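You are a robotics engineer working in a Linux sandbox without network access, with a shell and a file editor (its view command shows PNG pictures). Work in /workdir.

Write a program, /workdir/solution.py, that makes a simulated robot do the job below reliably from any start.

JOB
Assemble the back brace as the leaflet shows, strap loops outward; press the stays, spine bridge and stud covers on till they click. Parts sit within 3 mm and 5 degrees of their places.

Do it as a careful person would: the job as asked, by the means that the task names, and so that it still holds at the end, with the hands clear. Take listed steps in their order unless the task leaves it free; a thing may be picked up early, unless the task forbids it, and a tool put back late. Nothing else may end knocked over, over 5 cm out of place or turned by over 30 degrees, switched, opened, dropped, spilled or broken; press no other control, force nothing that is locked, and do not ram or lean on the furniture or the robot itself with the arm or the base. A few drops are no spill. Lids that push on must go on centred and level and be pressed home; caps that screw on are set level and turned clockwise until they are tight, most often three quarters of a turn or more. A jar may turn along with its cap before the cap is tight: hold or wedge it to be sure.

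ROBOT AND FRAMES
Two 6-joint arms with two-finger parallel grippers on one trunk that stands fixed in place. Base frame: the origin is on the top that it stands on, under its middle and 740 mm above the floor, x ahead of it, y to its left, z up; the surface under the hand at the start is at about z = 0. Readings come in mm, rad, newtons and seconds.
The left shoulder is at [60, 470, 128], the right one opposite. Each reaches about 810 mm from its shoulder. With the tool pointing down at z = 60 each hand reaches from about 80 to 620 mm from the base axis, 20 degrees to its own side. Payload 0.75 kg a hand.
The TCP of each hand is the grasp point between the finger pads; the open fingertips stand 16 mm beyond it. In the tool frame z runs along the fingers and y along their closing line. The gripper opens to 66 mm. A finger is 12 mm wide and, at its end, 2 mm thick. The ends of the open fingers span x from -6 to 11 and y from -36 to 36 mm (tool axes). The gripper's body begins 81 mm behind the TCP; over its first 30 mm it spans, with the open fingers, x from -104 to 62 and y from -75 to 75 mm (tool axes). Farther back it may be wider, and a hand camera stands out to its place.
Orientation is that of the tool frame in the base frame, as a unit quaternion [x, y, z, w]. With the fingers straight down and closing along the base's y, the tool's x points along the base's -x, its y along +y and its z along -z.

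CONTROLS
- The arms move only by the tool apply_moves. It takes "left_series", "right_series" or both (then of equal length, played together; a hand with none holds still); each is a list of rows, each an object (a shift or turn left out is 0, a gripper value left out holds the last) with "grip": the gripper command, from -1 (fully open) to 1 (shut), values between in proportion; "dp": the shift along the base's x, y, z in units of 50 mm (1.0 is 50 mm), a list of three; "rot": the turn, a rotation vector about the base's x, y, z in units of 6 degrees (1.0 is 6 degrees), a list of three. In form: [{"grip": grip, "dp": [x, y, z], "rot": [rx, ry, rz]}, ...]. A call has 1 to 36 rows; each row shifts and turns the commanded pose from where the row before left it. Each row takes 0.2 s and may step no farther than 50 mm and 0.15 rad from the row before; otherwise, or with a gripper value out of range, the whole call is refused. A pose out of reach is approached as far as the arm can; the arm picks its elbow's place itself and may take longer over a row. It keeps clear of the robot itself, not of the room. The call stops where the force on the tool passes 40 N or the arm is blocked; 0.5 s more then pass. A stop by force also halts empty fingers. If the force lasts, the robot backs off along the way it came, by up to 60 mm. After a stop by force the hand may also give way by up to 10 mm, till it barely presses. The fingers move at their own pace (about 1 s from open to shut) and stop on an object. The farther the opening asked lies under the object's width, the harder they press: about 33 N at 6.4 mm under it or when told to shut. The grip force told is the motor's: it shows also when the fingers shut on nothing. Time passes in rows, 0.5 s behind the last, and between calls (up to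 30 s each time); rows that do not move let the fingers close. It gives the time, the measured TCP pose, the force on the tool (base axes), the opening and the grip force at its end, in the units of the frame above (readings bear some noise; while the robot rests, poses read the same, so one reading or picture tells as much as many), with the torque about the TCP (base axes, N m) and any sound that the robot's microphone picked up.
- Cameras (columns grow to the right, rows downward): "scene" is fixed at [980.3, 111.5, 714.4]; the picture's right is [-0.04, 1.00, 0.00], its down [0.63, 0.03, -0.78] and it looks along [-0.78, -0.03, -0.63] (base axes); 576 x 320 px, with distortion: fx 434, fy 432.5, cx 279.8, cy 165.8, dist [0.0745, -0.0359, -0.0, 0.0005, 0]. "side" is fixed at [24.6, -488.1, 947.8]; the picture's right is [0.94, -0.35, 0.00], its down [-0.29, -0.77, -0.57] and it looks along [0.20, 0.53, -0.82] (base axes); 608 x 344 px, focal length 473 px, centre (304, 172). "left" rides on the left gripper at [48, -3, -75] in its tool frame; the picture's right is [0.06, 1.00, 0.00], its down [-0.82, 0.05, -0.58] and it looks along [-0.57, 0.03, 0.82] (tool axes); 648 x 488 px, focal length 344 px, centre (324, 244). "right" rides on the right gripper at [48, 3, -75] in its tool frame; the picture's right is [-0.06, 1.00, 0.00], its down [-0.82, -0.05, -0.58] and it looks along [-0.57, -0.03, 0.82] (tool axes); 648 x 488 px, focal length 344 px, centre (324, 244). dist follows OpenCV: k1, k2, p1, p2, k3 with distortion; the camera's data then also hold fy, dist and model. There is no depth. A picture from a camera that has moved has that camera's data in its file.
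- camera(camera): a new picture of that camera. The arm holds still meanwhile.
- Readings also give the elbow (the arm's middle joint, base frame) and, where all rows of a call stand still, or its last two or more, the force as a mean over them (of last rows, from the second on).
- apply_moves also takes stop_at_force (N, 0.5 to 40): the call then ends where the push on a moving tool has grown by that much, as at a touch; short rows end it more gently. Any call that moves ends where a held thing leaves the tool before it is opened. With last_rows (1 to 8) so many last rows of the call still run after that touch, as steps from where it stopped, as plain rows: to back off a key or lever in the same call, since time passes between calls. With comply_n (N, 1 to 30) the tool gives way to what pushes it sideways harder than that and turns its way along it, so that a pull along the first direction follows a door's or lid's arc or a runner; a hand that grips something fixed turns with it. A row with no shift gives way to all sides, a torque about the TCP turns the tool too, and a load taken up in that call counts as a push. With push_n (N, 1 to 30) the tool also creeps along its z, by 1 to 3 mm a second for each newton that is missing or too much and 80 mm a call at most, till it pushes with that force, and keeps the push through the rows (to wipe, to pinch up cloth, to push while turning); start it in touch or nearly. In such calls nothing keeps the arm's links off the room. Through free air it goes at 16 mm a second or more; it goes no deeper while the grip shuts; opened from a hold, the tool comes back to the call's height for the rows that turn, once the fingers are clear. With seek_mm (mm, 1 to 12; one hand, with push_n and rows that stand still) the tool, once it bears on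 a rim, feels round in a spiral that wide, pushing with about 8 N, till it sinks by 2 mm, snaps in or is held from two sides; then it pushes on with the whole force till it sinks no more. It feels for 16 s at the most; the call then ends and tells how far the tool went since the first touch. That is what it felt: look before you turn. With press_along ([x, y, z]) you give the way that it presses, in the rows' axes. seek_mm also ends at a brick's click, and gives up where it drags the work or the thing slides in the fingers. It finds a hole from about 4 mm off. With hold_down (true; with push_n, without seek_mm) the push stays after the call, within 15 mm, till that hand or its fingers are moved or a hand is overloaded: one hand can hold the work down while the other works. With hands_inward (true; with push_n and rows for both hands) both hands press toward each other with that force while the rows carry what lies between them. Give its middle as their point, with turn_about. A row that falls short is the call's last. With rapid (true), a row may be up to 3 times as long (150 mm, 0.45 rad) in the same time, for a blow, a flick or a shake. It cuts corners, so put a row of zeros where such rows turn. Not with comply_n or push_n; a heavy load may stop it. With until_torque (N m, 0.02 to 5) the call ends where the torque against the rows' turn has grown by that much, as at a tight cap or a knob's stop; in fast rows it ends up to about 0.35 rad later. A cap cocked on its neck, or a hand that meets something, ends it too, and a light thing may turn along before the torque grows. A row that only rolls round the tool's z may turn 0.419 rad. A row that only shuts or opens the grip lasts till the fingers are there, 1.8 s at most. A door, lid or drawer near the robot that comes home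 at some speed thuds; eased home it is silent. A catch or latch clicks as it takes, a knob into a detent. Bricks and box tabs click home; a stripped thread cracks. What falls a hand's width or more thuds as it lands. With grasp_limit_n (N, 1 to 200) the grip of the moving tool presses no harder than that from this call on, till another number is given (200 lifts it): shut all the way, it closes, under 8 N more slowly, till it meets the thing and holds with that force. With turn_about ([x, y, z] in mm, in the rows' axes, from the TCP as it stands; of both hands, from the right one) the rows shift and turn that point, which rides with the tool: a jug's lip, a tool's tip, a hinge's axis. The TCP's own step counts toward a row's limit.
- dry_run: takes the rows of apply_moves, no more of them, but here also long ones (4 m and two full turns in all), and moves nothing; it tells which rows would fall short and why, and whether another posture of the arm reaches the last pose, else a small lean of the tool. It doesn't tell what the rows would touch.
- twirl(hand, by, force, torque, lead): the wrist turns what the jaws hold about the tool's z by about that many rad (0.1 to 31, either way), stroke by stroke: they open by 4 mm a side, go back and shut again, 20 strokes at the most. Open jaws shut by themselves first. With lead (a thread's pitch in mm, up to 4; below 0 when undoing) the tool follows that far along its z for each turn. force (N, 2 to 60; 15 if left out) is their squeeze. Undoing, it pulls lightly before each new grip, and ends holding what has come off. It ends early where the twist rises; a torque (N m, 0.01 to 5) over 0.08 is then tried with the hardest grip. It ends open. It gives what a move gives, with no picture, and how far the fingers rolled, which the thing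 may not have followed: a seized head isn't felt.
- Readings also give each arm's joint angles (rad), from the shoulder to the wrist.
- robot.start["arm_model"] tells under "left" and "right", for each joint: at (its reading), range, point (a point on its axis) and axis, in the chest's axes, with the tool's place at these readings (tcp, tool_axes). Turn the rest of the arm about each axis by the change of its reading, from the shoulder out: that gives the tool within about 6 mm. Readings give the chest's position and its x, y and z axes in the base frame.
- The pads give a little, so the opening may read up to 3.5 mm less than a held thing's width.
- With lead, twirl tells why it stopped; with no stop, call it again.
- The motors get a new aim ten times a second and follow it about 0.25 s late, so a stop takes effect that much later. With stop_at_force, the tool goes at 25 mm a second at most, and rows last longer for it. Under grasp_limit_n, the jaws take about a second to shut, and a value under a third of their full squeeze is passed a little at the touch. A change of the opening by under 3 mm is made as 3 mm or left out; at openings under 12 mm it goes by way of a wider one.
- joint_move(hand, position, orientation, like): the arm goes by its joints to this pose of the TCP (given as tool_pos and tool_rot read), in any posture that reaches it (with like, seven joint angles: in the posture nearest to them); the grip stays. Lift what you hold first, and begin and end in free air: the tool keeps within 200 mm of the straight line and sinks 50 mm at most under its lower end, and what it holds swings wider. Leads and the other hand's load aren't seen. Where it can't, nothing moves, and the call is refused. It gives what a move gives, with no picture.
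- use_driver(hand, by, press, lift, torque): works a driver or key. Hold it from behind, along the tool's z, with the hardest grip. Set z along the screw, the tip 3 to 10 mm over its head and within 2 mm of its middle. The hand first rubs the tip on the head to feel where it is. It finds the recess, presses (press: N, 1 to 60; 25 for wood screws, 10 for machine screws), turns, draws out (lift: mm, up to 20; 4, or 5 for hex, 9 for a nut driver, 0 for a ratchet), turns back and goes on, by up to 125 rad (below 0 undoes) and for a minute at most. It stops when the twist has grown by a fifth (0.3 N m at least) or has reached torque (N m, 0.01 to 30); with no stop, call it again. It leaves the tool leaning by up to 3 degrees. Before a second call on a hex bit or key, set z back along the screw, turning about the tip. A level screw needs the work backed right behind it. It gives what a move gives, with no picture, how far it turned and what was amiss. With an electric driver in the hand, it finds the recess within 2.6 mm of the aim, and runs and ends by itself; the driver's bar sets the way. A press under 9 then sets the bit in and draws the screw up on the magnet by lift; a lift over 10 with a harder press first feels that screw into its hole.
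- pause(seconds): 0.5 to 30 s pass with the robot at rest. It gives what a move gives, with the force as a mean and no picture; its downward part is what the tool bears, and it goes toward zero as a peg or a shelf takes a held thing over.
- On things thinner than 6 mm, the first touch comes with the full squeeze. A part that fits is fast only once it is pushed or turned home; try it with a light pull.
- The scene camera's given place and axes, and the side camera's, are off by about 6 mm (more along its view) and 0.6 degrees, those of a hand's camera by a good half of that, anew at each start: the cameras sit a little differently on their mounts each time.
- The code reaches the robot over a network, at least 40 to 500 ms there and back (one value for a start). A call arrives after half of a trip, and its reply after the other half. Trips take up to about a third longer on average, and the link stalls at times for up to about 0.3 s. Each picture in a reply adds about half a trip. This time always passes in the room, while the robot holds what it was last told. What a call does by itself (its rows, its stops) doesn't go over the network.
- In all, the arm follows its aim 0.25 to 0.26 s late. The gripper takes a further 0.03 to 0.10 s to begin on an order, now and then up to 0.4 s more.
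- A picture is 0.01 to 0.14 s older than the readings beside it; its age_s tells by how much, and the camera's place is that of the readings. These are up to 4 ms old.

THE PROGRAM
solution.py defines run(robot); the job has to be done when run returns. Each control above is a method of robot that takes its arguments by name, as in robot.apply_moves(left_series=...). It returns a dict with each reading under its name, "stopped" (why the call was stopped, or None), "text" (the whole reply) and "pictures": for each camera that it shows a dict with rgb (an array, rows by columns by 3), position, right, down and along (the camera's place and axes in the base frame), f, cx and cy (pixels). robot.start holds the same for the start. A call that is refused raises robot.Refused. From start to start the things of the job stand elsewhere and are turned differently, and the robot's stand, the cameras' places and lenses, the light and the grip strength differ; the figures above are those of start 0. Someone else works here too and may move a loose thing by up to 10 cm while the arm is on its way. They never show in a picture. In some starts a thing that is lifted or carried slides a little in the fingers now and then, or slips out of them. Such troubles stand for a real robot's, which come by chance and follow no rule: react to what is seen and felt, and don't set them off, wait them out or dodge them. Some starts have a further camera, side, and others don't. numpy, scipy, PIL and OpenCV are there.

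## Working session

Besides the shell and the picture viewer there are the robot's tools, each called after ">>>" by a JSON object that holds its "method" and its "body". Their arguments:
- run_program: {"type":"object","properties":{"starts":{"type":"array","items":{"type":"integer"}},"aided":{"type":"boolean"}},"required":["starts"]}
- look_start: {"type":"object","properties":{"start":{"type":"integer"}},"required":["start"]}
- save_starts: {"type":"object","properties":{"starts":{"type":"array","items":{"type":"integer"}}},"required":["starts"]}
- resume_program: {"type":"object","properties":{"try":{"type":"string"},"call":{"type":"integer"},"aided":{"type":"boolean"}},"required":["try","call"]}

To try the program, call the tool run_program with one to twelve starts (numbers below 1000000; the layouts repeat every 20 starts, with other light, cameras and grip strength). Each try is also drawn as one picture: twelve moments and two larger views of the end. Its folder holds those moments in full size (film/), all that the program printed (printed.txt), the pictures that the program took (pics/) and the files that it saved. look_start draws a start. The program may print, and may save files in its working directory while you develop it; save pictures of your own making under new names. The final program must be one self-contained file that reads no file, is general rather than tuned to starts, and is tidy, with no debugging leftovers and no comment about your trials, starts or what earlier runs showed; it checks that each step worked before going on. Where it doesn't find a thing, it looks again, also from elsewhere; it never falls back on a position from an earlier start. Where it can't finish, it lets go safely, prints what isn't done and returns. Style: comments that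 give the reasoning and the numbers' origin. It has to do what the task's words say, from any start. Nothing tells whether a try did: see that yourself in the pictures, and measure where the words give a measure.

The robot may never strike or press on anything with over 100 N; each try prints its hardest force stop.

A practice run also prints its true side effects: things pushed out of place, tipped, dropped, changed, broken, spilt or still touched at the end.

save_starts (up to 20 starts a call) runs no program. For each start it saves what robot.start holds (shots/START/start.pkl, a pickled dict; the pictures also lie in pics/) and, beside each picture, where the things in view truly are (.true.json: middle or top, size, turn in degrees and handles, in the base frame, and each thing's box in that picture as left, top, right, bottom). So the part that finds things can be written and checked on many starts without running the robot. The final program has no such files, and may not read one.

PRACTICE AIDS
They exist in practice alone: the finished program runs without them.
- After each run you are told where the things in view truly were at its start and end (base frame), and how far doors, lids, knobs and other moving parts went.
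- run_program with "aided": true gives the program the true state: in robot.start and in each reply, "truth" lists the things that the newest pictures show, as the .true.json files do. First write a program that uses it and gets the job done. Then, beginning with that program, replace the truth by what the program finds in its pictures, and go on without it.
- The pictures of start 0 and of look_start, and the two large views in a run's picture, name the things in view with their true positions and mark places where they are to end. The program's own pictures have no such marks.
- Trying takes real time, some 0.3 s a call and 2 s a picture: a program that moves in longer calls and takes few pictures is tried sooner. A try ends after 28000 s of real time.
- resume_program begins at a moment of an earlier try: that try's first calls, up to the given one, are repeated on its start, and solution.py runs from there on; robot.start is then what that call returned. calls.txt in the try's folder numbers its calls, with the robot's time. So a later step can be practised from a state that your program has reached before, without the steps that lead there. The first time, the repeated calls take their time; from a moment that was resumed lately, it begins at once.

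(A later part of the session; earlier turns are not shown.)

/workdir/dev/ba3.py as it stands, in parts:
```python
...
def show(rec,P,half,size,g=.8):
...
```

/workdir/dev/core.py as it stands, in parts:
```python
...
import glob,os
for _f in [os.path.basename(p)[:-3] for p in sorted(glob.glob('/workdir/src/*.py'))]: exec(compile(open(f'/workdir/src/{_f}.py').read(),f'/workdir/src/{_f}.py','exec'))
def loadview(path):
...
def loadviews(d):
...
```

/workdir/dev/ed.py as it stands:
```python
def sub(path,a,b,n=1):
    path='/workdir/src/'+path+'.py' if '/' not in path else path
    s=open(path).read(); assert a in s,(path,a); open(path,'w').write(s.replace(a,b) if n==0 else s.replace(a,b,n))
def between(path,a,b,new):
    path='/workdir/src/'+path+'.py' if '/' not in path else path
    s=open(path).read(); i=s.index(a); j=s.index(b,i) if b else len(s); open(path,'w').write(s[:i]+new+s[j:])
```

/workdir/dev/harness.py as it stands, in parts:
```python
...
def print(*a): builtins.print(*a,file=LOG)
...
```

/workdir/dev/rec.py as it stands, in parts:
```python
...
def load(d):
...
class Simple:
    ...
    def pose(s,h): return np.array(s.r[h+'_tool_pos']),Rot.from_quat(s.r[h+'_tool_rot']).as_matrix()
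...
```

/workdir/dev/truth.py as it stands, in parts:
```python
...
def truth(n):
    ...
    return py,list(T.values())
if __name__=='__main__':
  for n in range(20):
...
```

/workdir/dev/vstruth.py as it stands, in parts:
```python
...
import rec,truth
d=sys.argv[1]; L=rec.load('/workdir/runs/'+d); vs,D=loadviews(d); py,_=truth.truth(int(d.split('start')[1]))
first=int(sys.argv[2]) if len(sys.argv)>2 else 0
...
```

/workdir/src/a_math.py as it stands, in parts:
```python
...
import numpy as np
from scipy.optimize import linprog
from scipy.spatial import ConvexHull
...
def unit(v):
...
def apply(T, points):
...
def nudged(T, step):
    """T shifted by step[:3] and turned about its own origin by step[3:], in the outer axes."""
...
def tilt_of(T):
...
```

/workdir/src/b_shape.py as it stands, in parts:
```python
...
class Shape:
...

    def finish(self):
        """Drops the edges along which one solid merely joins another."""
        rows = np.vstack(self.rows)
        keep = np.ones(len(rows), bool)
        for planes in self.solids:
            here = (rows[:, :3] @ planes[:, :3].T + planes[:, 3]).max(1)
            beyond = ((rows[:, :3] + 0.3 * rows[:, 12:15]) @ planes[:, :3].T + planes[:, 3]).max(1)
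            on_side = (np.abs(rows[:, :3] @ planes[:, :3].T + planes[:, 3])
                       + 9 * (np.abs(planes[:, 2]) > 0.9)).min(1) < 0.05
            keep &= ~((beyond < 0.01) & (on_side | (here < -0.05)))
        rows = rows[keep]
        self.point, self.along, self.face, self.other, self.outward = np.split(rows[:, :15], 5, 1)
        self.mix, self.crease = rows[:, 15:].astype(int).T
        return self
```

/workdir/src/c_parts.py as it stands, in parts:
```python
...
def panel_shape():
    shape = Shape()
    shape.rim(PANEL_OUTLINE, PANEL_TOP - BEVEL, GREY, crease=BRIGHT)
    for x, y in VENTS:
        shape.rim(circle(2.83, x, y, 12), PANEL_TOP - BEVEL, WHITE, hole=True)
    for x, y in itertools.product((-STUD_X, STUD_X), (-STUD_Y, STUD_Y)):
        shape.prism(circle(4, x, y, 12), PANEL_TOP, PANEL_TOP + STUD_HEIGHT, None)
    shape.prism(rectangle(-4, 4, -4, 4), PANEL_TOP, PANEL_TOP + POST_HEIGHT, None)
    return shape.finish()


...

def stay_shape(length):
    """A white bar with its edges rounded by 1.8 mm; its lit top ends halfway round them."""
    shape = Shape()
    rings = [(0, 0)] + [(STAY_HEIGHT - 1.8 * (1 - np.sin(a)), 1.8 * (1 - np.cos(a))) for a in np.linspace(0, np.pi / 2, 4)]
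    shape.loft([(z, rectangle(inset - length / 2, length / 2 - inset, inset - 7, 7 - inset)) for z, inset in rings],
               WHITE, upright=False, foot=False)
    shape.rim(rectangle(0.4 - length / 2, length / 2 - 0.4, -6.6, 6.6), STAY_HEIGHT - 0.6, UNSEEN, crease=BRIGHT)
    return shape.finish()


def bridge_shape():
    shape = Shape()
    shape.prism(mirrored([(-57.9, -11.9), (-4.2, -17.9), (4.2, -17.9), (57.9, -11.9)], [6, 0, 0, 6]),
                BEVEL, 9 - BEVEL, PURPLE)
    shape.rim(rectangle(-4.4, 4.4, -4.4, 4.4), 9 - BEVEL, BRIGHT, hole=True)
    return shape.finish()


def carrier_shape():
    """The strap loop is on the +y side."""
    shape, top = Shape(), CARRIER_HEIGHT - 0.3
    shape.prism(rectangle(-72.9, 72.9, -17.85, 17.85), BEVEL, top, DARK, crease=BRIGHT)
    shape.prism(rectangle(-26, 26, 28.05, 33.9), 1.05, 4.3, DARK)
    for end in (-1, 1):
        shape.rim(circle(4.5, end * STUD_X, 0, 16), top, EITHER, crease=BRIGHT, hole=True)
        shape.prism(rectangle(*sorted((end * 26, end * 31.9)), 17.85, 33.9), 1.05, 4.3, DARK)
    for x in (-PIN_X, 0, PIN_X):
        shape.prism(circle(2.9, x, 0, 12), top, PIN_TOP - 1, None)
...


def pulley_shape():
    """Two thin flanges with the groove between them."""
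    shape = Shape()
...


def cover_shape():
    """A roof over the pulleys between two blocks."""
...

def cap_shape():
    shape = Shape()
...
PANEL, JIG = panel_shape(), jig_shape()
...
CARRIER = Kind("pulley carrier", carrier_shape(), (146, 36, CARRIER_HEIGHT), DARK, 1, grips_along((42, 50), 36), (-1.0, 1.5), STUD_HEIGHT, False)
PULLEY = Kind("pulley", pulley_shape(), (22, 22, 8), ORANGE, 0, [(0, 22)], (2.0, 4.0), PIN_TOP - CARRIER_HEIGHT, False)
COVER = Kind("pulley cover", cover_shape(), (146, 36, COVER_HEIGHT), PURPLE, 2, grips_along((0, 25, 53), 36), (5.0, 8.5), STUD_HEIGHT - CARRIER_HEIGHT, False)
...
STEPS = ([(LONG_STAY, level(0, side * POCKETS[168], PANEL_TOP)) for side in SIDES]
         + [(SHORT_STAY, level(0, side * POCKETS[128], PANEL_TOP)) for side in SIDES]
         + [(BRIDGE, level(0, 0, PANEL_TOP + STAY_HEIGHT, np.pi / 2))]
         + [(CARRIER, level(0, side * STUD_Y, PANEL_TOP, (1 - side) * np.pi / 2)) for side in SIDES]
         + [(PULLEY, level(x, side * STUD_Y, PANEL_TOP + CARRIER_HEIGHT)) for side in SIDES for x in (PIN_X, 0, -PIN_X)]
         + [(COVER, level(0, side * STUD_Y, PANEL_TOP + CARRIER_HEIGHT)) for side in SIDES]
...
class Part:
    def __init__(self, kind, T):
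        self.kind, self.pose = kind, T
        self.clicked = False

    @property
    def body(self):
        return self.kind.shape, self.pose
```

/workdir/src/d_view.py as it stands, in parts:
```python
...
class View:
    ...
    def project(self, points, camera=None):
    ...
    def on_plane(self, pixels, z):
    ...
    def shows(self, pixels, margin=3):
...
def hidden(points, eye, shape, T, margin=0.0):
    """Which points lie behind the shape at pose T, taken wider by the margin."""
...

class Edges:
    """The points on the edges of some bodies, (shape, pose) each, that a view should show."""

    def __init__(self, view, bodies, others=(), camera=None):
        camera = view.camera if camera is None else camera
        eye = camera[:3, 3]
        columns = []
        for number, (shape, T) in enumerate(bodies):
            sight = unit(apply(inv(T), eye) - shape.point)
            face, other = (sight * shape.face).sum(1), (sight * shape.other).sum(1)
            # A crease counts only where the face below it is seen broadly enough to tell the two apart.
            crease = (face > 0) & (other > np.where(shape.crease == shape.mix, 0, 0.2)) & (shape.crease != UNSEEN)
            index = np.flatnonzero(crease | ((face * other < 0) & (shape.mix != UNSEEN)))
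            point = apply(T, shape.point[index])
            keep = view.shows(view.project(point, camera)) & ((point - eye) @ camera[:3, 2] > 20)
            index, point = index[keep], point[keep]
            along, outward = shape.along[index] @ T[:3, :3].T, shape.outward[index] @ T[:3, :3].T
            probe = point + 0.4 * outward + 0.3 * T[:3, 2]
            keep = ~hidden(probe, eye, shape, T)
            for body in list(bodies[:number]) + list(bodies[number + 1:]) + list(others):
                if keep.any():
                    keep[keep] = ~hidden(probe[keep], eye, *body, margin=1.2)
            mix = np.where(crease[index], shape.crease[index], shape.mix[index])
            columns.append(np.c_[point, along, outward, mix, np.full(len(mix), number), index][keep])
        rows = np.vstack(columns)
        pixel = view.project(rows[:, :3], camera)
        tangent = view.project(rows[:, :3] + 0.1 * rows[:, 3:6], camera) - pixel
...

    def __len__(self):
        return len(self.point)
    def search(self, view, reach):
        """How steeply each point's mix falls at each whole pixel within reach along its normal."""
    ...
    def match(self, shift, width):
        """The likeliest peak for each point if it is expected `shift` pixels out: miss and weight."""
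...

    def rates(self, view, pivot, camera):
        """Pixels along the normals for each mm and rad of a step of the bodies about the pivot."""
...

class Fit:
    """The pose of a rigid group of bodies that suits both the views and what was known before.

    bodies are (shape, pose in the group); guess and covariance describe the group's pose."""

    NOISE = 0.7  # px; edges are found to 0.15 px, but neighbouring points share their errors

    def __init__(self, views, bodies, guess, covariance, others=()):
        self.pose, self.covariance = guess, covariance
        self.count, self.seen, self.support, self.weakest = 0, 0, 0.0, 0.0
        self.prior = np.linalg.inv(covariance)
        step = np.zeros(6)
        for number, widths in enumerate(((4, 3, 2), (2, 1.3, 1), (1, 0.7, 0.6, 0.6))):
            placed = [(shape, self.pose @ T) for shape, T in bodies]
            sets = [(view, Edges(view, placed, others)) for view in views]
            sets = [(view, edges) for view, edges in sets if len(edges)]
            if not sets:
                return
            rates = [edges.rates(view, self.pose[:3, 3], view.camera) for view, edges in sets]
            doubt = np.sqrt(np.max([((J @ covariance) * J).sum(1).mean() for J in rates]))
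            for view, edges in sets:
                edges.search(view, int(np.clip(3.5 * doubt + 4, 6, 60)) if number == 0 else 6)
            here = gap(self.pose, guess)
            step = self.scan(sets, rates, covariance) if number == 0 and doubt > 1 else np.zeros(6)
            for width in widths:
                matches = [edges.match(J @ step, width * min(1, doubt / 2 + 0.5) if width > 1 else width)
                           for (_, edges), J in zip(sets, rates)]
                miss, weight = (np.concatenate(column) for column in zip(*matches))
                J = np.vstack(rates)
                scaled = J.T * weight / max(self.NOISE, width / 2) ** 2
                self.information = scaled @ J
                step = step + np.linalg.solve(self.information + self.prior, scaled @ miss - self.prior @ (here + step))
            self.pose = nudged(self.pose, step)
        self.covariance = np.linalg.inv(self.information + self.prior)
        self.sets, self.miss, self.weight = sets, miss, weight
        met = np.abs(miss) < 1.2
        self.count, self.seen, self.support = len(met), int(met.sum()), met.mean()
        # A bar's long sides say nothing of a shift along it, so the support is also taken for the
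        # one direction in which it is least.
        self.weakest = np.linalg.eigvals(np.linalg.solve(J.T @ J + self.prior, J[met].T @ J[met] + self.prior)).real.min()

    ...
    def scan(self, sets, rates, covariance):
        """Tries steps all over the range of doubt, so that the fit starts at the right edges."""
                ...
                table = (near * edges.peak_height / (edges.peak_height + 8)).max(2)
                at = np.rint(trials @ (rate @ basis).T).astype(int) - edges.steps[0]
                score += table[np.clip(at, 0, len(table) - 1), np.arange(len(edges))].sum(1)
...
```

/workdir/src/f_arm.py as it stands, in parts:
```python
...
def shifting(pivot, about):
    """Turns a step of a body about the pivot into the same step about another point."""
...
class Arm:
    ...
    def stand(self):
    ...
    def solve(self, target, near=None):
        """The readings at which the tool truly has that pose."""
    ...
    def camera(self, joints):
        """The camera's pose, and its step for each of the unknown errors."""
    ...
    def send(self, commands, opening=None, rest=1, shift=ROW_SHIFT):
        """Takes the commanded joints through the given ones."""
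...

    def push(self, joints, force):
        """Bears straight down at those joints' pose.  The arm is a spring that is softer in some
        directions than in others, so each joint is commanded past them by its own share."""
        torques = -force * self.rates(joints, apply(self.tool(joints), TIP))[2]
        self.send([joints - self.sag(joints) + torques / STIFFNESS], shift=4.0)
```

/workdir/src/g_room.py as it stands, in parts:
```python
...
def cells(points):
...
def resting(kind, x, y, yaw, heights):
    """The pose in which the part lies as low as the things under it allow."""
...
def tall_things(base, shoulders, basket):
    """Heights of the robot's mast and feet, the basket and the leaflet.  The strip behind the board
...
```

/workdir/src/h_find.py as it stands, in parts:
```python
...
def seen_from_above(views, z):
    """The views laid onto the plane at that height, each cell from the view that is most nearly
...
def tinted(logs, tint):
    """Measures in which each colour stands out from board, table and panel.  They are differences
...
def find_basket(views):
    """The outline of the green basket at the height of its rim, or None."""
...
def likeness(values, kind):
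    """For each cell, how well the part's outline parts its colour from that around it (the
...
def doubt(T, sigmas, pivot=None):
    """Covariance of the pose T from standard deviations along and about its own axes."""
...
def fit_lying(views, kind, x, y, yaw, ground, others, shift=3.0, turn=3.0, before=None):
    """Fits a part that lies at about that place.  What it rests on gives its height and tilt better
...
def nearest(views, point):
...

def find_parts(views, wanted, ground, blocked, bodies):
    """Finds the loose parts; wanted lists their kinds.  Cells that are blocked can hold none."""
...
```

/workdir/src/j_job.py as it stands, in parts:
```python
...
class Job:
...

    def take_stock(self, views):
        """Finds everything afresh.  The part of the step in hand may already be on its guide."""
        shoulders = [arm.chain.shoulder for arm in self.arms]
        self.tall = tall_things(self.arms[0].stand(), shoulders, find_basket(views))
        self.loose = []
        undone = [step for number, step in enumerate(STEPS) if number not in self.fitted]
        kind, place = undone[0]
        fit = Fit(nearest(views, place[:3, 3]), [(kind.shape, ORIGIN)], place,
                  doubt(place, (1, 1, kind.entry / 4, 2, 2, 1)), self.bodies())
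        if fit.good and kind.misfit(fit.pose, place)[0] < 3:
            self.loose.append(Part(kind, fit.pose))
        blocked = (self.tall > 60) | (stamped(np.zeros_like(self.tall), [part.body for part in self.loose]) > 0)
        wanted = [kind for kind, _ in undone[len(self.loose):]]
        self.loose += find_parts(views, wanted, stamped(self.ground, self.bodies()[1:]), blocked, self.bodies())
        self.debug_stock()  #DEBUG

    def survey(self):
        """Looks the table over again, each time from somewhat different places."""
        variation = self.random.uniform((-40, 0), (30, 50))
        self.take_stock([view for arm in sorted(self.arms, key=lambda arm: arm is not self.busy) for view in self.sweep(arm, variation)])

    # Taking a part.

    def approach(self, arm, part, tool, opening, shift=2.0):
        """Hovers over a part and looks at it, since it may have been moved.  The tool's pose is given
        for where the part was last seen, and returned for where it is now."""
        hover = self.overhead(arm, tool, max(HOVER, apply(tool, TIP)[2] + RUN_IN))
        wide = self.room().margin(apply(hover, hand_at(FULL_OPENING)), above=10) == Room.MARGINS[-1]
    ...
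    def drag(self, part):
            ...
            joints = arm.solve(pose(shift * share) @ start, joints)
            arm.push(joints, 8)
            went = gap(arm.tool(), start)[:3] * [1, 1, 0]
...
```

```bash
cd /workdir; grep -E "^[0-9]|touch|pushed|Step" runs/023_start10/log.txt | cut -c1-150 | grep -vE "^(5|6|7|8|9|10|11|13|14) "; python - <<'E'
import sys; sys.path.insert(0,'/workdir/dev')
import rec
for d in('022_start0','023_start10'):
  L=rec.load('runs/'+d)
  for i,(n,k,r) in enumerate(L):
    if r.get('heard'):
        h='left' if 'left_series' in k else 'right'
        print(d,i,n,r['heard'],h,[L[j][2][h+'_force'] for j in (i-2,i-1,i)])
E
```

```text
0 long stay [ 24. 365.  18.] ('left', (-22, 2.5, 0, 0), 3.3, True)
   touch (0, 9.0, 90, 0) 0.7 @100 z 21.7 F [ 1. -1. 12.] w 22.0    [[-0.5,0.4,-5.1],[-0.4,0.1,-2.8],[-0.4,0.1,-2.0],[-0.6,0.5,-0.8],[-0.7,0.6,-0.7],[-
   pushed 33 @104 z 20.1 F [ 0.  1. 25.] w 21.8 [-0.2  0.5  0.9]  snap 
1 long stay [ 24. 278.  18.] ('left', (-22, 2.5, 0, 0), 3.4, True)
   touch (0, 9.0, 90, 10) 0.9 @151 z 22.8 F [ 1. -1. 10.] w 22.2    [[-0.9,0.2,-4.1],[-0.6,-0.2,-1.4],[-0.6,0.0,-1.1],[-1.1,0.1,-0.9],[-1.3,0.3,-0.9]]
   pushed 39 @158 z 21.9 F [ 1. -7. 32.] w 21.8 [-0.2 -0.7 -0.2]   
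Step 2: the long stay did not click.
   touch (0, 9.0, 90, 10) 0.2 @198 z 22.6 F [ 3. -3.  8.] w 21.8    [[-1.5,-0.8,-3.3],[-2.1,-0.1,-3.1],[-3.2,0.6,-1.9],[-2.9,0.3,-0.3],[-2.8,0.3,-0.2]
   pushed 39 @205 z 20.8 F [ 4. -9. 32.] w 21.0 [-1.4  0.7  1.5]  snap 
2 short stay [ 25. 322.  17.] ('left', (0, 2.5, 0, 0), 3.1, True)
   touch (0, 9.0, 90, 0) 0.9 @249 z 21.9 F [-1.  0. 11.] w 22.0    [[-0.8,0.2,-3.0],[-0.3,-0.3,-1.0],[-0.4,0.0,-0.8],[-0.7,0.5,-0.9],[-0.6,0.6,-0.9]]
   pushed 33 @253 z 20.4 F [ 3. -3. 23.] w 21.5 [0.3 0.2 0.6]  snap 
3 short stay [ 25. 233.  17.] ('left', (-30, 2.5, 0, 10), 3.9, True)
   touch (0, 9.0, 90, 10) 0.8 @298 z 22.7 F [ 4. -2. 11.] w 22.5    [[-2.5,-0.8,-5.0],[-2.3,-0.6,-3.3],[-2.4,-0.3,-1.3],[-2.4,0.0,-1.0],[-2.4,0.2,-0.8
   pushed 33 @302 z 21.3 F [ 2. -8. 22.] w 22.0 [-1.8 -0.2  0.5]  snap 
4 spine bridge [-155.   -0.   16.] ('left', (0, 2.5, 0, 0), 3.3, True)
   touch (0, 10.0, 0, 0) 1.3 @349 z 31.3 F [ 4. -2. 11.] w 22.2    [[0.1,-0.3,-5.0],[-0.5,0.3,-1.9],[-0.8,0.6,-1.5],[-0.9,0.8,-1.4],[-1.0,0.8,-1.4],[-
   pushed 33 @353 z 29.5 F [ 4. -2. 26.] w 22.0 [0.  0.7 0.5]  snap 
Step 13: no pulley is to be seen.
12 pulley [-235.  -95.   -0.] ('right', (0, 2.0, 0, 10), 3.4, True)
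15 stud cover [-109.  337.    9.] ('left', (0, 3.0, 0, 0), 3.0, True)
   touch (0, 12.5, 0, 0) 0.9 @765 z 44.4 F [ 4. -3. 10.] w 0.0    [[-0.5,-0.8,-3.0],[-1.9,0.4,-1.8],[-1.9,0.2,-0.9],[-1.8,0.2,-0.9],[-1.8,0.1,-0.9]]
   pushed 33 @769 z 42.9 F [-1.  1. 23.] w 0.0 [-1.4  0.2  0.6]  snap 
16 stud cover [-236.  289.    0.] ('left', (0, 3.0, 0, -18), 3.8, True)
   touch (0, 12.5, 0, 0) 0.9 @815 z 44.4 F [-1.  0. 13.] w 0.0    [[-0.1,-0.0,-3.7],[-0.3,0.6,-1.8],[-0.4,0.3,-1.3],[-0.5,0.6,-1.1],[-0.3,0.8,-1.0],[-
   pushed 29 @818 z 43.0 F [ 2. -2. 19.] w 0.0 [0.  0.6 0.5]  snap 
17 stud cover [-94. 253.   9.] ('left', (0, 3.0, 0, 26), 5.6, True)
   touch (0, 12.5, 0, 18) 0.4 @866 z 45.6 F [3. 4. 9.] w 0.0    [[-1.3,-1.2,-4.6],[-1.6,-1.2,-3.3],[-1.4,-1.0,-0.8],[-1.6,-1.2,-0.5],[-1.4,-1.2,-0.4],
   pushed 39 @873 z 44.8 F [ 7.  9. 32.] w 0.0 [0.8 1.  0.3]   
Step 18: the stud cover did not click.
   touch (0, 12.5, 0, 18) 0.1 @912 z 45.7 F [2. 3. 7.] w 0.0    [[1.0,0.1,-4.8],[0.1,-0.9,-5.3],[-0.6,-1.4,-4.3],[-0.7,-1.3,-2.1],[-0.3,-1.3,-0.4],[-0
   pushed 39 @919 z 44.4 F [ 9. 10. 31.] w 0.0 [1.2 0.3 1.1]   
Step 18: the stud cover did not click.
   touch (0, 12.5, 0, 18) 0.3 @960 z 45.5 F [ 0. -2. 12.] w 0.0    [[0.5,0.4,-4.6],[0.7,0.6,-1.1],[0.2,0.1,-0.9],[-0.8,-0.9,-0.8],[-1.1,-1.2,-0.6],[-1
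   pushed 39 @967 z 44.5 F [ 6.  7. 31.] w 0.0 [0.8 0.7 0.7]   
Step 18: the stud cover did not click.
   touch (0, 12.5, 0, 18) 0.4 @1008 z 45.7 F [3. 4. 6.] w 0.0    [[-0.4,0.5,-5.0],[-1.3,-1.0,-4.6],[-1.5,-1.4,-1.3],[-1.6,-1.5,-0.7],[-1.9,-1.8,-0.4],
   pushed 29 @1011 z 44.4 F [ 4.  5. 17.] w 0.0 [-1.3 -0.4  0.8]  snap 
18 stud cover [-230.  160.   -0.] ('left', (0, 3.0, 0, 10), 3.9, True)
   touch (0, 12.5, 0, 0) 0.6 @1073 z 44.1 F [ 0. -0. 13.] w 0.0    [[-0.4,0.5,-4.3],[-0.3,-0.1,-2.1],[-0.2,-0.0,-0.8],[-0.2,-0.0,-0.8],[-0.4,-0.1,-0.7
   pushed 36 @1078 z 42.8 F [-0. -0. 32.] w 0.0 [-0.6  0.2  0.7]  snap 
022_start0 102 apply_moves snap left [[-2.4, 2.1, 10.0], [1.3, -1.9, 16.1], [0.6, -0.6, 21.3]]
022_start0 151 apply_moves snap left [[-0.2, -4.2, 20.0], [1.7, -5.4, 26.3], [-1.5, -3.1, 26.8]]
022_start0 199 apply_moves snap left [[-2.1, 3.0, 9.7], [-1.3, 1.9, 10.3], [-1.2, 1.5, 13.0]]
022_start0 249 apply_moves snap left [[1.5, -8.0, 23.5], [-0.6, -5.8, 26.7], [3.3, -11.4, 28.4]]
022_start0 295 apply_moves snap left [[3.0, -3.5, 11.4], [-0.9, -2.5, 15.2], [0.8, -5.5, 19.8]]
022_start0 688 apply_moves snap left [[-0.9, 0.6, 16.0], [-2.3, 1.9, 20.2], [2.0, -3.0, 27.0]]
022_start0 734 apply_moves snap left [[-0.6, 0.0, 11.8], [0.0, -1.5, 17.8], [0.7, -3.2, 22.7]]
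022_start0 784 apply_moves snap right [[2.9, 2.8, 13.6], [3.0, 3.5, 17.7], [8.7, 11.0, 21.0]]
022_start0 835 apply_moves snap right [[1.4, 3.5, 13.2], [1.1, 1.5, 16.0], [0.3, 0.0, 20.7]]
023_start10 104 apply_moves snap left [[1.2, -0.5, 19.0], [0.5, 1.1, 21.9], [0.0, 0.9, 25.2]]
023_start10 205 apply_moves snap left [[3.9, -9.4, 28.8], [0.7, -4.8, 30.7], [3.9, -9.1, 31.5]]
023_start10 253 apply_moves snap left [[1.5, -1.8, 15.2], [1.0, -0.3, 19.4], [3.0, -2.9, 23.4]]
023_start10 302 apply_moves snap left [[-0.5, -1.4, 12.1], [-0.1, -3.6, 17.5], [2.3, -8.1, 22.1]]
023_start10 353 apply_moves snap left [[0.2, 0.8, 12.6], [2.5, -1.1, 18.9], [3.7, -1.7, 25.7]]
023_start10 769 apply_moves snap left [[-1.3, 0.8, 15.7], [1.1, -0.9, 21.6], [-1.3, 0.7, 22.7]]
023_start10 818 apply_moves snap left [[-0.2, -1.1, 10.9], [0.0, -0.5, 15.9], [2.4, -2.5, 18.8]]
023_start10 1011 apply_moves snap right [[-0.1, 0.2, 9.2], [4.1, 4.3, 15.8], [3.9, 4.9, 16.8]]
023_start10 1078 apply_moves snap right [[-1.6, -3.0, 20.8], [-0.8, -1.3, 24.2], [-0.2, -0.2, 32.0]]
```

```bash
cd /workdir/dev; python - <<'E'
from ed import *
between('d_view','class Fit:','    @property\n    def good','''class Fit:
    """The pose of a shape that suits both the views and what was known before: a guess with its
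    covariance.  others are the bodies, (shape, pose) each, that may hide it."""

    NOISE = 0.7  # px; edges are found to 0.15 px, but neighbouring points share their errors
    # mm by which all edges may seem to lie farther out or in, as the light falls on their roundings.
    # It is solved for with the pose, or it would be taken for a change of distance.
    SWELL = 0.2

    def __init__(self, views, shape, guess, covariance, others=()):
        self.pose, self.covariance = guess, covariance
        self.count, self.seen, self.support, self.weakest = 0, 0, 0.0, 0.0
        prior = block_diag(np.linalg.inv(covariance), self.SWELL ** -2)
        step = np.zeros(7)
        for number, widths in enumerate(((4, 3, 2), (2, 1.3, 1), (1, 0.7, 0.6, 0.6))):
            sets = [(view, Edges(view, shape, self.pose, others)) for view in views]
            sets = [(view, edges) for view, edges in sets if len(edges)]
            if not sets:
                return
            rates = [edges.rates(self.pose[:3, 3]) for _, edges in sets]
            blur = np.sqrt(max(((J[:, :6] @ covariance) * J[:, :6]).sum(1).mean() for J in rates))
            for view, edges in sets:
                edges.search(view, int(np.clip(3.5 * blur + 4, 6, 60)) if number == 0 else 6)
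            here, J = np.r_[gap(self.pose, guess), 0], np.vstack(rates)
            step[:6] = self.scan(sets, rates, covariance) if number == 0 and blur > 1 else 0
            for width in widths:
                matches = [edges.match(rate @ step, width * min(1, blur / 2 + 0.5) if width > 1 else width)
                           for (_, edges), rate in zip(sets, rates)]
                miss, weight = (np.concatenate(column) for column in zip(*matches))
                scaled = J.T * weight / max(self.NOISE, width / 2) ** 2
                step += np.linalg.solve(scaled @ J + prior, scaled @ miss - prior @ (here + step))
            self.pose = nudged(self.pose, step[:6])
        self.covariance = np.linalg.inv(scaled @ J + prior)[:6, :6]
        self.information = np.linalg.inv(self.covariance) - prior[:6, :6]
        self.sets, self.miss, self.weight, self.swell = sets, miss, weight, step[6]  #DEBUG
        met = np.abs(miss) < 1.2
        self.count, self.seen, self.support = len(met), int(met.sum()), met.mean()
        # A bar's long sides say nothing of a shift along it, so the support is also taken for the
        # one direction in which it is least.
        self.weakest = np.linalg.eigvals(np.linalg.solve(J.T @ J + prior, J[met].T @ J[met] + prior)).real.min()

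''')
sub('d_view','''        J = np.vstack(rates)
        root =''','''        J = np.vstack(rates)[:, :6]
        root =''')
sub('d_view','(rate @ basis).T','(rate[:, :6] @ basis).T')
between('d_view','class Edges:','    def __len__','''class Edges:
    """The points on the edges of a shape at pose T that a view should show."""

    def __init__(self, view, shape, T, others=(), camera=None):
        self.camera, self.f = view.camera if camera is None else camera, view.f
        eye = self.camera[:3, 3]
        sight = unit(apply(inv(T), eye) - shape.point)
        face, other = (sight * shape.face).sum(1), (sight * shape.other).sum(1)
        # A crease counts only where the face below it is seen broadly enough to tell the two apart.
        crease = (face > 0) & (other > np.where(shape.crease == shape.mix, 0, 0.2)) & (shape.crease != UNSEEN)
        point, along, outward = apply(T, shape.point), shape.along @ T[:3, :3].T, shape.outward @ T[:3, :3].T
        pixel = view.project(point, self.camera)
        keep = crease | ((face * other < 0) & (shape.mix != UNSEEN))
        keep &= view.shows(pixel) & ((point - eye) @ self.camera[:3, 2] > 20)
        probe = point + 0.4 * outward + 0.3 * T[:3, 2]
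        for body, margin in [((shape, T), 0)] + [(body, 1.2) for body in others]:
            if keep.any():
                keep[keep] = ~hidden(probe[keep], eye, *body, margin)
        normal = unit((view.project(point + 0.1 * along, self.camera) - pixel)[:, ::-1] * [1, -1])
        normal *= np.sign((normal * (view.project(point + 0.1 * outward, self.camera) - pixel)).sum(1))[:, None]
        # Points that crowd into the same few pixels would only repeat one another.
        index, mix = np.flatnonzero(keep), np.where(crease, shape.crease, shape.mix)
        index = np.sort(index[np.unique(np.c_[np.floor(pixel / 3), np.rint(normal * 1.2), mix][index], axis=0, return_index=True)[1]])
        self.point, self.pixel, self.normal, self.mix = point[index], pixel[index], normal[index], mix[index]

''')
between('d_view','    def rates(self, view, pivot, camera):','class Fit:','''    def rates(self, pivot):
        """Pixels along the normals for each mm and rad of a step about the pivot, and each mm of swell."""
        local = apply(inv(self.camera), self.point)
        depth = local[:, 2:]
        pull = np.c_[self.normal, -(self.normal * local[:, :2]).sum(1, keepdims=True) / depth] * self.f / depth
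        pull = pull @ self.camera[:3, :3].T
        return np.c_[pull, np.cross(self.point - pivot, pull), self.f / depth]


''')
sub('a_math','from scipy.optimize','from scipy.linalg import block_diag\nfrom scipy.optimize')
import re,glob
for f in glob.glob('/workdir/src/*.py'):
    s=open(f).read(); t=re.sub(r'\[\(([\w.]+(?:\(self\.opening\))?), (?:ORIGIN|np\.eye\(4\))\)\]',r'\1',s)
    if t!=s: open(f,'w').write(t)
E
cd ..; grep -n "Fit(\|sight(\|Edges(" src/*.py
```

```text
src/d_view.py:136:            sets = [(view, Edges(view, shape, self.pose, others)) for view in views]
src/f_arm.py:167:        fit = Fit([View(picture, np.eye(4))], finger_shape(self.opening), guess,
src/f_arm.py:188:    def sight(self, view, bodies, others=(), guess=None):
src/f_arm.py:196:        fit = Fit([view], bodies, np.eye(4), guess[1], others)
src/h_find.py:69:        fit, camera = view.arm.sight(view, PANEL, guess=(camera, spread(1, 1, 4, 1.5, 1.5, 1)))
src/h_find.py:154:        fit = Fit(views, kind.shape, T, doubt(T, sigmas), others)
src/j_job.py:105:        fit, camera = view.arm.sight(view, PANEL)
src/j_job.py:121:                pixels = Edges(like, PANEL, camera=camera).rates(like, camera[:3, 3], camera)
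src/j_job.py:169:        fit = Fit(nearest(views, place[:3, 3]), kind.shape, place,
src/j_job.py:248:        firm, slid = (Fit([view], part.kind.shape, tool @ held, lever @ doubt(tool, sigmas, apply(tool, TIP)) @ lever.T)
src/j_job.py:256:        fit = Fit([view], PANEL, self.panel, doubt(self.panel, (0.8, 0.8, 0.2, 0.05, 0.05, 0.3)), self.bodies()[1:] + [held])
src/j_job.py:264:        fit = Fit([view], CARRIER.shape, seat, doubt(seat, (0.6, 0.6, 0.2, 0.2, 0.1, 0.5)), self.bodies(carrier) + [held])
src/j_job.py:309:        fit = Fit([view], part.kind.shape, part.pose, doubt(part.pose, (1, 1, 1.5, 1, 1, 0.7)), self.bodies(part))
```

```bash
cd /workdir/dev; python - <<'E'
from ed import *
sub('d_view','''    # mm by which all edges may seem to lie farther out or in, as the light falls on their roundings.
    # It is solved for with the pose, or it would be taken for a change of distance.
    SWELL = 0.2
''','')
sub('d_view','self.SWELL ** -2','shape.swell ** -2')
sub('b_shape','''    def finish(self):
        """Drops the edges along which one solid merely joins another."""
''','''    def finish(self, swell=0.02):
        """Drops the edges along which one solid merely joins another.  By about `swell` all edges may
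        seem to lie farther out or in, as the light falls on their roundings; a fit solves for that
        too, or it would take it for a change of distance."""
        self.swell = swell
''')
s=open('/workdir/src/c_parts.py').read()
import re
parts=s.split('def ')
for i,p in enumerate(parts):
    if p.startswith('stay_shape'): parts[i]=p.replace('shape.finish()','shape.finish(swell=0.3)')
    elif p.split('(')[0] in('bridge_shape','carrier_shape','pulley_shape','cover_shape','cap_shape'): parts[i]=p.replace('shape.finish()','shape.finish(swell=0.1)')
open('/workdir/src/c_parts.py','w').write('def '.join(parts))
sub('f_arm','def sight(self, view, bodies, others=(), guess=None):\n        """Fits fixed bodies, given in the world frame, to a view.  Returns the fit and the camera\'s\n        pose that it implies.','def sight(self, view, guess=None):\n        """Fits the panel to a view.  Returns the fit and the camera\'s pose that it implies.\n       ')
sub('f_arm','Fit([view], bodies, np.eye(4), guess[1], others)','Fit([view], PANEL, np.eye(4), guess[1])')
sub('h_find','sight(view, PANEL, guess','sight(view, guess')
sub('j_job','sight(view, PANEL)','sight(view)')
sub('j_job','Edges(like, PANEL, camera=camera).rates(like, camera[:3, 3], camera)','Edges(like, PANEL, ORIGIN, camera=camera).rates(camera[:3, 3])[:, :6]')
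E
cd ..; cat > dev/refit.py <<'E'
import sys; sys.path.insert(0,'/workdir/dev')
from exp import *
import rec,truth,re
KINDS={k.name:k for k,_ in STEPS}
def cases(d):
    L=rec.load('/workdir/runs/'+d); vs,D=loadviews(d); py,_=truth.truth(int(d.split('start')[1]))
    kind=None; names={}
    for line in open(f'/workdir/runs/{d}/log.txt'):
        m=re.match(r'\d+ ([a-z ]+) \[',line)
        if m: kind=KINDS[m.group(1)]
        m=re.search(r'#(\d+)',line)
        if m: names[int(m.group(1))]=kind
    for i,(v,j) in enumerate(zip(vs,D['views'])):
        for what,T,T0 in j.get('fits',[]):
            if what in('panel','carrier') or i not in names: continue
            k=names[i]; things=[t for t in L[j['call']-D.get('offset',0)][2].get('truth',[]) if t['name'][-6:]==k.name[-6:] and t['name'][:4]==k.name[:4].replace('pull','lace' if k is PULLEY else 'pull')]
            if not things: continue
            mid=np.array([0,8,7] if k is CARRIER else [0,0,k.size[2]/2])
            c=np.array([t['centre'] for t in things])-[380,py,0]; n=np.argmin(np.linalg.norm(c-apply(T0,mid),axis=1))
            if np.linalg.norm(c[n]-apply(T0,mid))>15: continue
            others=[(PANEL,np.eye(4))]+[(KINDS[nm].shape,P) for nm,P in j['bodies'] if np.linalg.norm(P[:3,3]-T0[:3,3])>3]
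            yield dict(d=d,i=i,what='held' if what=='SLID' else what,kind=k,view=v,T0=T0,T=T,true=c[n],tilt=things[n]['tilt'],mid=mid,tool=j['tool'],others=others)
def err(c,T):
    e=apply(T,c['mid'])-c['true']; f=unit(c['tool'][:3,0]*[1,1,0]); return np.array([-e@f,e@np.cross(Z,f),e[2],tilt_of(T)/DEG-c['tilt']])
if __name__=='__main__':
  C=[c for d in sys.argv[1:] for c in cases(d)]
  for group,sel in(('stay',lambda k:k.tint==WHITE),('long',lambda k:k in(CARRIER,COVER)),('round',lambda k:not k.turns)):
    cs=[c for c in C if c['what']=='held' and sel(c['kind'])]
    print(group,len(cs))
    def rep(name,E): E=np.array(E); print('  %-34s'%str(name),'mean',E.mean(0),'rms',np.sqrt((E**2).mean(0)),'max',np.abs(E).max(0))
    rep('prior',[err(c,c['T0']) for c in cs]); rep('old',[err(c,c['T']) for c in cs])
    for sig in((1,.15,.6,.4,1,.3),(.6,.15,1,.4,2,.3),(1,.2,2,.5,3,.4),(2,.2,2.5,.5,4,.4),(4,.3,3,1,6,1)):
        E=[];S=[]
        for c in cs:
            tool=c['tool']; lever=shifting(tool[:3,3],c['T0'][:3,3])
            f=Fit([c['view']],c['kind'].shape,c['T0'],lever@doubt(tool,sig,apply(tool,TIP))@lever.T); E.append(err(c,f.pose)); S.append((f.support,f.swell))
        rep(sig,E); print('      support/swell',np.mean(S,0),np.std(S,0))
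E
python dev/refit.py 023_start1 023_start3 023_start5 023_start10
```

```text
stay 29
  prior                              mean [ 1.17 -0.13 -1.11 -1.27] rms [2.4  0.38 1.74 1.85] max [8.03 0.83 5.16 3.85]
  old                                mean [ 2.28 -0.04 -1.42  0.7 ] rms [4.4  0.31 2.12 1.9 ] max [15.93  0.75  4.97  6.44]
  (1, 0.15, 0.6, 0.4, 1, 0.3)        mean [ 1.19 -0.08 -0.97 -0.18] rms [2.31 0.31 1.7  0.7 ] max [7.94 0.75 5.09 2.68]
      support/swell [0.75 0.02] [0.1  0.12]
  (0.6, 0.15, 1, 0.4, 2, 0.3)        mean [ 1.22 -0.06 -0.9   0.16] rms [2.47 0.3  1.77 1.17] max [8.23 0.72 4.93 5.09]
      support/swell [0.76 0.  ] [0.1  0.13]
  (1, 0.2, 2, 0.5, 3, 0.4)           mean [ 1.26 -0.02 -0.88  0.66] rms [2.61 0.3  1.91 1.64] max [8.74 0.71 4.86 5.76]
      support/swell [ 0.78 -0.04] [0.09 0.11]
  (2, 0.2, 2.5, 0.5, 4, 0.4)         mean [ 1.58 -0.02 -1.01  0.84] rms [2.84 0.31 1.94 1.91] max [8.66 0.72 4.88 5.97]
      support/swell [ 0.78 -0.04] [0.09 0.11]
  (4, 0.3, 3, 1, 6, 1)               mean [ 2.31 -0.   -0.96  1.17] rms [4.21 0.31 1.78 2.3 ] max [13.95  0.74  4.82  6.49]
      support/swell [ 0.79 -0.06] [0.08 0.11]
long 5
  prior                              mean [-0.34 -0.16  0.8  -0.34] rms [0.91 0.34 1.02 1.11] max [1.31 0.66 1.97 2.21]
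  old                                mean [ 0.02  0.02 -0.25  0.23] rms [0.49 0.36 0.39 0.46] max [0.72 0.51 0.8  0.64]
  (1, 0.15, 0.6, 0.4, 1, 0.3)        mean [-0.07  0.03 -0.18  0.24] rms [0.51 0.36 0.43 0.47] max [0.77 0.52 0.88 0.65]
      support/swell [ 0.94 -0.01] [0.07 0.03]
  (0.6, 0.15, 1, 0.4, 2, 0.3)        mean [-0.06  0.03 -0.22  0.25] rms [0.48 0.36 0.48 0.47] max [0.66 0.52 0.95 0.64]
      support/swell [ 0.94 -0.01] [0.07 0.03]
  (1, 0.2, 2, 0.5, 3, 0.4)           mean [ 0.04  0.03 -0.31  0.27] rms [0.46 0.36 0.5  0.48] max [0.6  0.53 0.98 0.64]
      support/swell [0.94 0.01] [0.07 0.03]
  (2, 0.2, 2.5, 0.5, 4, 0.4)         mean [ 0.09  0.03 -0.34  0.27] rms [0.47 0.36 0.52 0.49] max [0.6  0.53 0.98 0.64]
      support/swell [0.94 0.01] [0.07 0.03]
  (4, 0.3, 3, 1, 6, 1)               mean [ 0.1   0.04 -0.35  0.29] rms [0.48 0.36 0.53 0.5 ] max [0.6  0.53 0.99 0.64]
      support/swell [0.94 0.01] [0.07 0.03]
round 9
  prior                              mean [-0.32 -0.16  0.4  -0.85] rms [0.66 0.28 1.64 2.36] max [1.26 0.57 3.77 6.88]
  old                                mean [-0.64 -0.04  0.38 -0.63] rms [0.89 0.18 1.18 2.29] max [1.71 0.39 3.03 6.75]
  (1, 0.15, 0.6, 0.4, 1, 0.3)        mean [-0.68 -0.03  0.43 -0.67] rms [0.95 0.21 1.13 2.26] max [1.67 0.45 2.75 6.63]
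      support/swell [ 0.76 -0.03] [0.08 0.06]
  (0.6, 0.15, 1, 0.4, 2, 0.3)        mean [-0.57 -0.03  0.23 -0.26] rms [0.66 0.2  0.62 1.35] max [1.05 0.43 0.96 3.7 ]
      support/swell [ 0.79 -0.03] [0.05 0.03]
  (1, 0.2, 2, 0.5, 3, 0.4)           mean [-0.59 -0.01  0.22  0.06] rms [0.63 0.2  0.48 0.67] max [0.86 0.43 0.69 1.23]
      support/swell [ 0.79 -0.03] [0.06 0.02]
  (2, 0.2, 2.5, 0.5, 4, 0.4)         mean [-0.6  -0.01  0.22  0.13] rms [0.64 0.2  0.46 0.6 ] max [0.79 0.44 0.68 1.29]
      support/swell [ 0.79 -0.03] [0.06 0.02]
  (4, 0.3, 3, 1, 6, 1)               mean [-0.6   0.01  0.23  0.16] rms [0.65 0.2  0.43 0.56] max [0.85 0.43 0.65 1.36]
      support/swell [ 0.79 -0.03] [0.05 0.02]
```

```bash
cd /workdir/dev; python - <<'E'
from ed import *
sub('c_parts','        self.clicked = False\n','')
between('f_arm','    def push(self, joints, force):',None,'''    def push(self, joints, force):
        """Bears on something at those joints' pose, so that it pushes back with that force.  The arm
        is a spring that is softer in some directions than in others, so each joint is commanded past
        them by its own share."""
        torques = -force @ self.rates(joints, apply(self.tool(joints), TIP))[:3]
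        self.send([joints - self.sag(joints) + torques / STIFFNESS], shift=4.0)

    def press(self, forces):
        """Bears down with these forces in turn till something clicks.  A stretched arm is so stiff
        along its length that a millimetre too far makes 8 N, and a push that is not straight does not
        get the work home; so each push makes up for what the one before read amiss."""
        joints, clicks, amiss = self.joints, self.clicks, np.zeros(3)
        for force in forces:
            if self.clicks > clicks:
                break
            self.push(joints, Z * force - amiss)
            amiss += 0.6 * (self.stand()[:3, :3] @ self.force - Z * force)
            self.debug_trace(self.force)  #DEBUG

''')
sub('j_job','arm.push(joints, 8)','arm.push(joints, 8 * Z)')

between('h_find','def find_parts(',None,'''def covered(points, part):
    return (np.abs(apply(inv(part.pose), points)[..., :2]) < np.array(part.kind.size[:2]) / 2 + 4).all(-1)


def find_parts(views, wanted, ground, blocked, known):
    """Finds a loose part for each of the wanted kinds, besides the known parts.  Cells that are
    blocked can hold none."""
    height = 15.0  # about the middle of the heights at which parts lie
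    points, logs, source = seen_from_above(views, height)
    scores, yaws = {}, {}
    for kind in set(wanted):
        values = tinted(logs, kind.tint)
        scores[kind], yaws[kind] = likeness(values - np.median(values), kind)
        scores[kind][(source < 0) | blocked[cells(points)]] = 0
        for part in known:
            if part.kind.tint == kind.tint:
                scores[kind][covered(points, part)] = 0
    wanted, parts = list(wanted), []
    for _ in range(60):
        kind = max(wanted, key=lambda kind: scores[kind].max(), default=None)
        if kind is None or scores[kind].max() < 0.8:
            break
        cell = np.unravel_index(scores[kind].argmax(), source.shape)
        point, yaw, view = points[cell], yaws[kind][cell], views[source[cell]]
        middle = resting(kind, *point[:2], yaw, ground)[2, 3] + kind.size[2] / 2
        x, y, _ = view.on_plane(view.project(point), middle)
        near, others = nearest(views, point), around(known + parts, point)
        fit = max((fit_lying(near, kind, x, y, yaw + flip, ground, others) for flip in ((0, np.pi) if kind.turns == 1 else (0,))),
                  key=lambda fit: fit.support)
        scores[kind][np.linalg.norm(points - point, axis=-1) < 12] = 0
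        part = Part(kind, fit.pose)
        if fit.good and not any(other.kind.tint == kind.tint and covered(fit.pose[:3, 3], other) for other in known + parts):
            parts.append(part)
            wanted.remove(kind)
            for other, score in scores.items():
                if other.tint == kind.tint:
                    score[covered(points, part)] = 0
    return parts

''')
sub('h_find','''def covered(''','''def around(parts, point):
    """The bodies that could hide something at that point."""
    return [(PANEL, np.eye(4))] + [part.body for part in parts if np.linalg.norm(part.pose[:3, 3] - point) < 150]


def covered(''')

between('j_job','    def take_stock(self, views):','    def survey(self):','''    def take_stock(self, views):
        """Finds everything afresh, beginning where it was last seen or was meant to go."""
        shoulders = [arm.chain.shoulder for arm in self.arms]
        self.tall = tall_things(self.arms[0].stand(), shoulders, find_basket(views))

        def refit(part, sigmas):
            spot = part.pose[:3, 3]
            return Fit(nearest(views, spot), part.kind.shape, part.pose, doubt(part.pose, sigmas), around(self.parts(part), spot))

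        doubted = [number for number, part in self.fitted.items()
                   if not part.kind.clicks and not refit(part, (0.7, 0.7, 0.3, 0.3, 0.3, 0.5)).good]
        self.loose = [part for part in self.loose if not covered(np.zeros(3), part)]
        for part in list(self.loose):
            fit = refit(part, (2, 2, 0.5, 0.5, 0.5, 2))
            part.pose = fit.pose
            if not fit.good or PANEL_SPAN.contains(part):
                self.loose.remove(part)
        for kind, place in self.undone()[:1]:
            fit = refit(Part(kind, self.panel @ place), (4, 1.5, kind.entry / 4, 1, 2, 1.5))
            if fit.good:
                self.loose.append(Part(kind, fit.pose))
        wanted = [kind for kind, _ in self.undone() + [STEPS[number] for number in doubted]]
        for part in self.loose:
            wanted.remove(part.kind)
        self.debug_stock()  #DEBUG

''')
E
```

```text
(no output)
```

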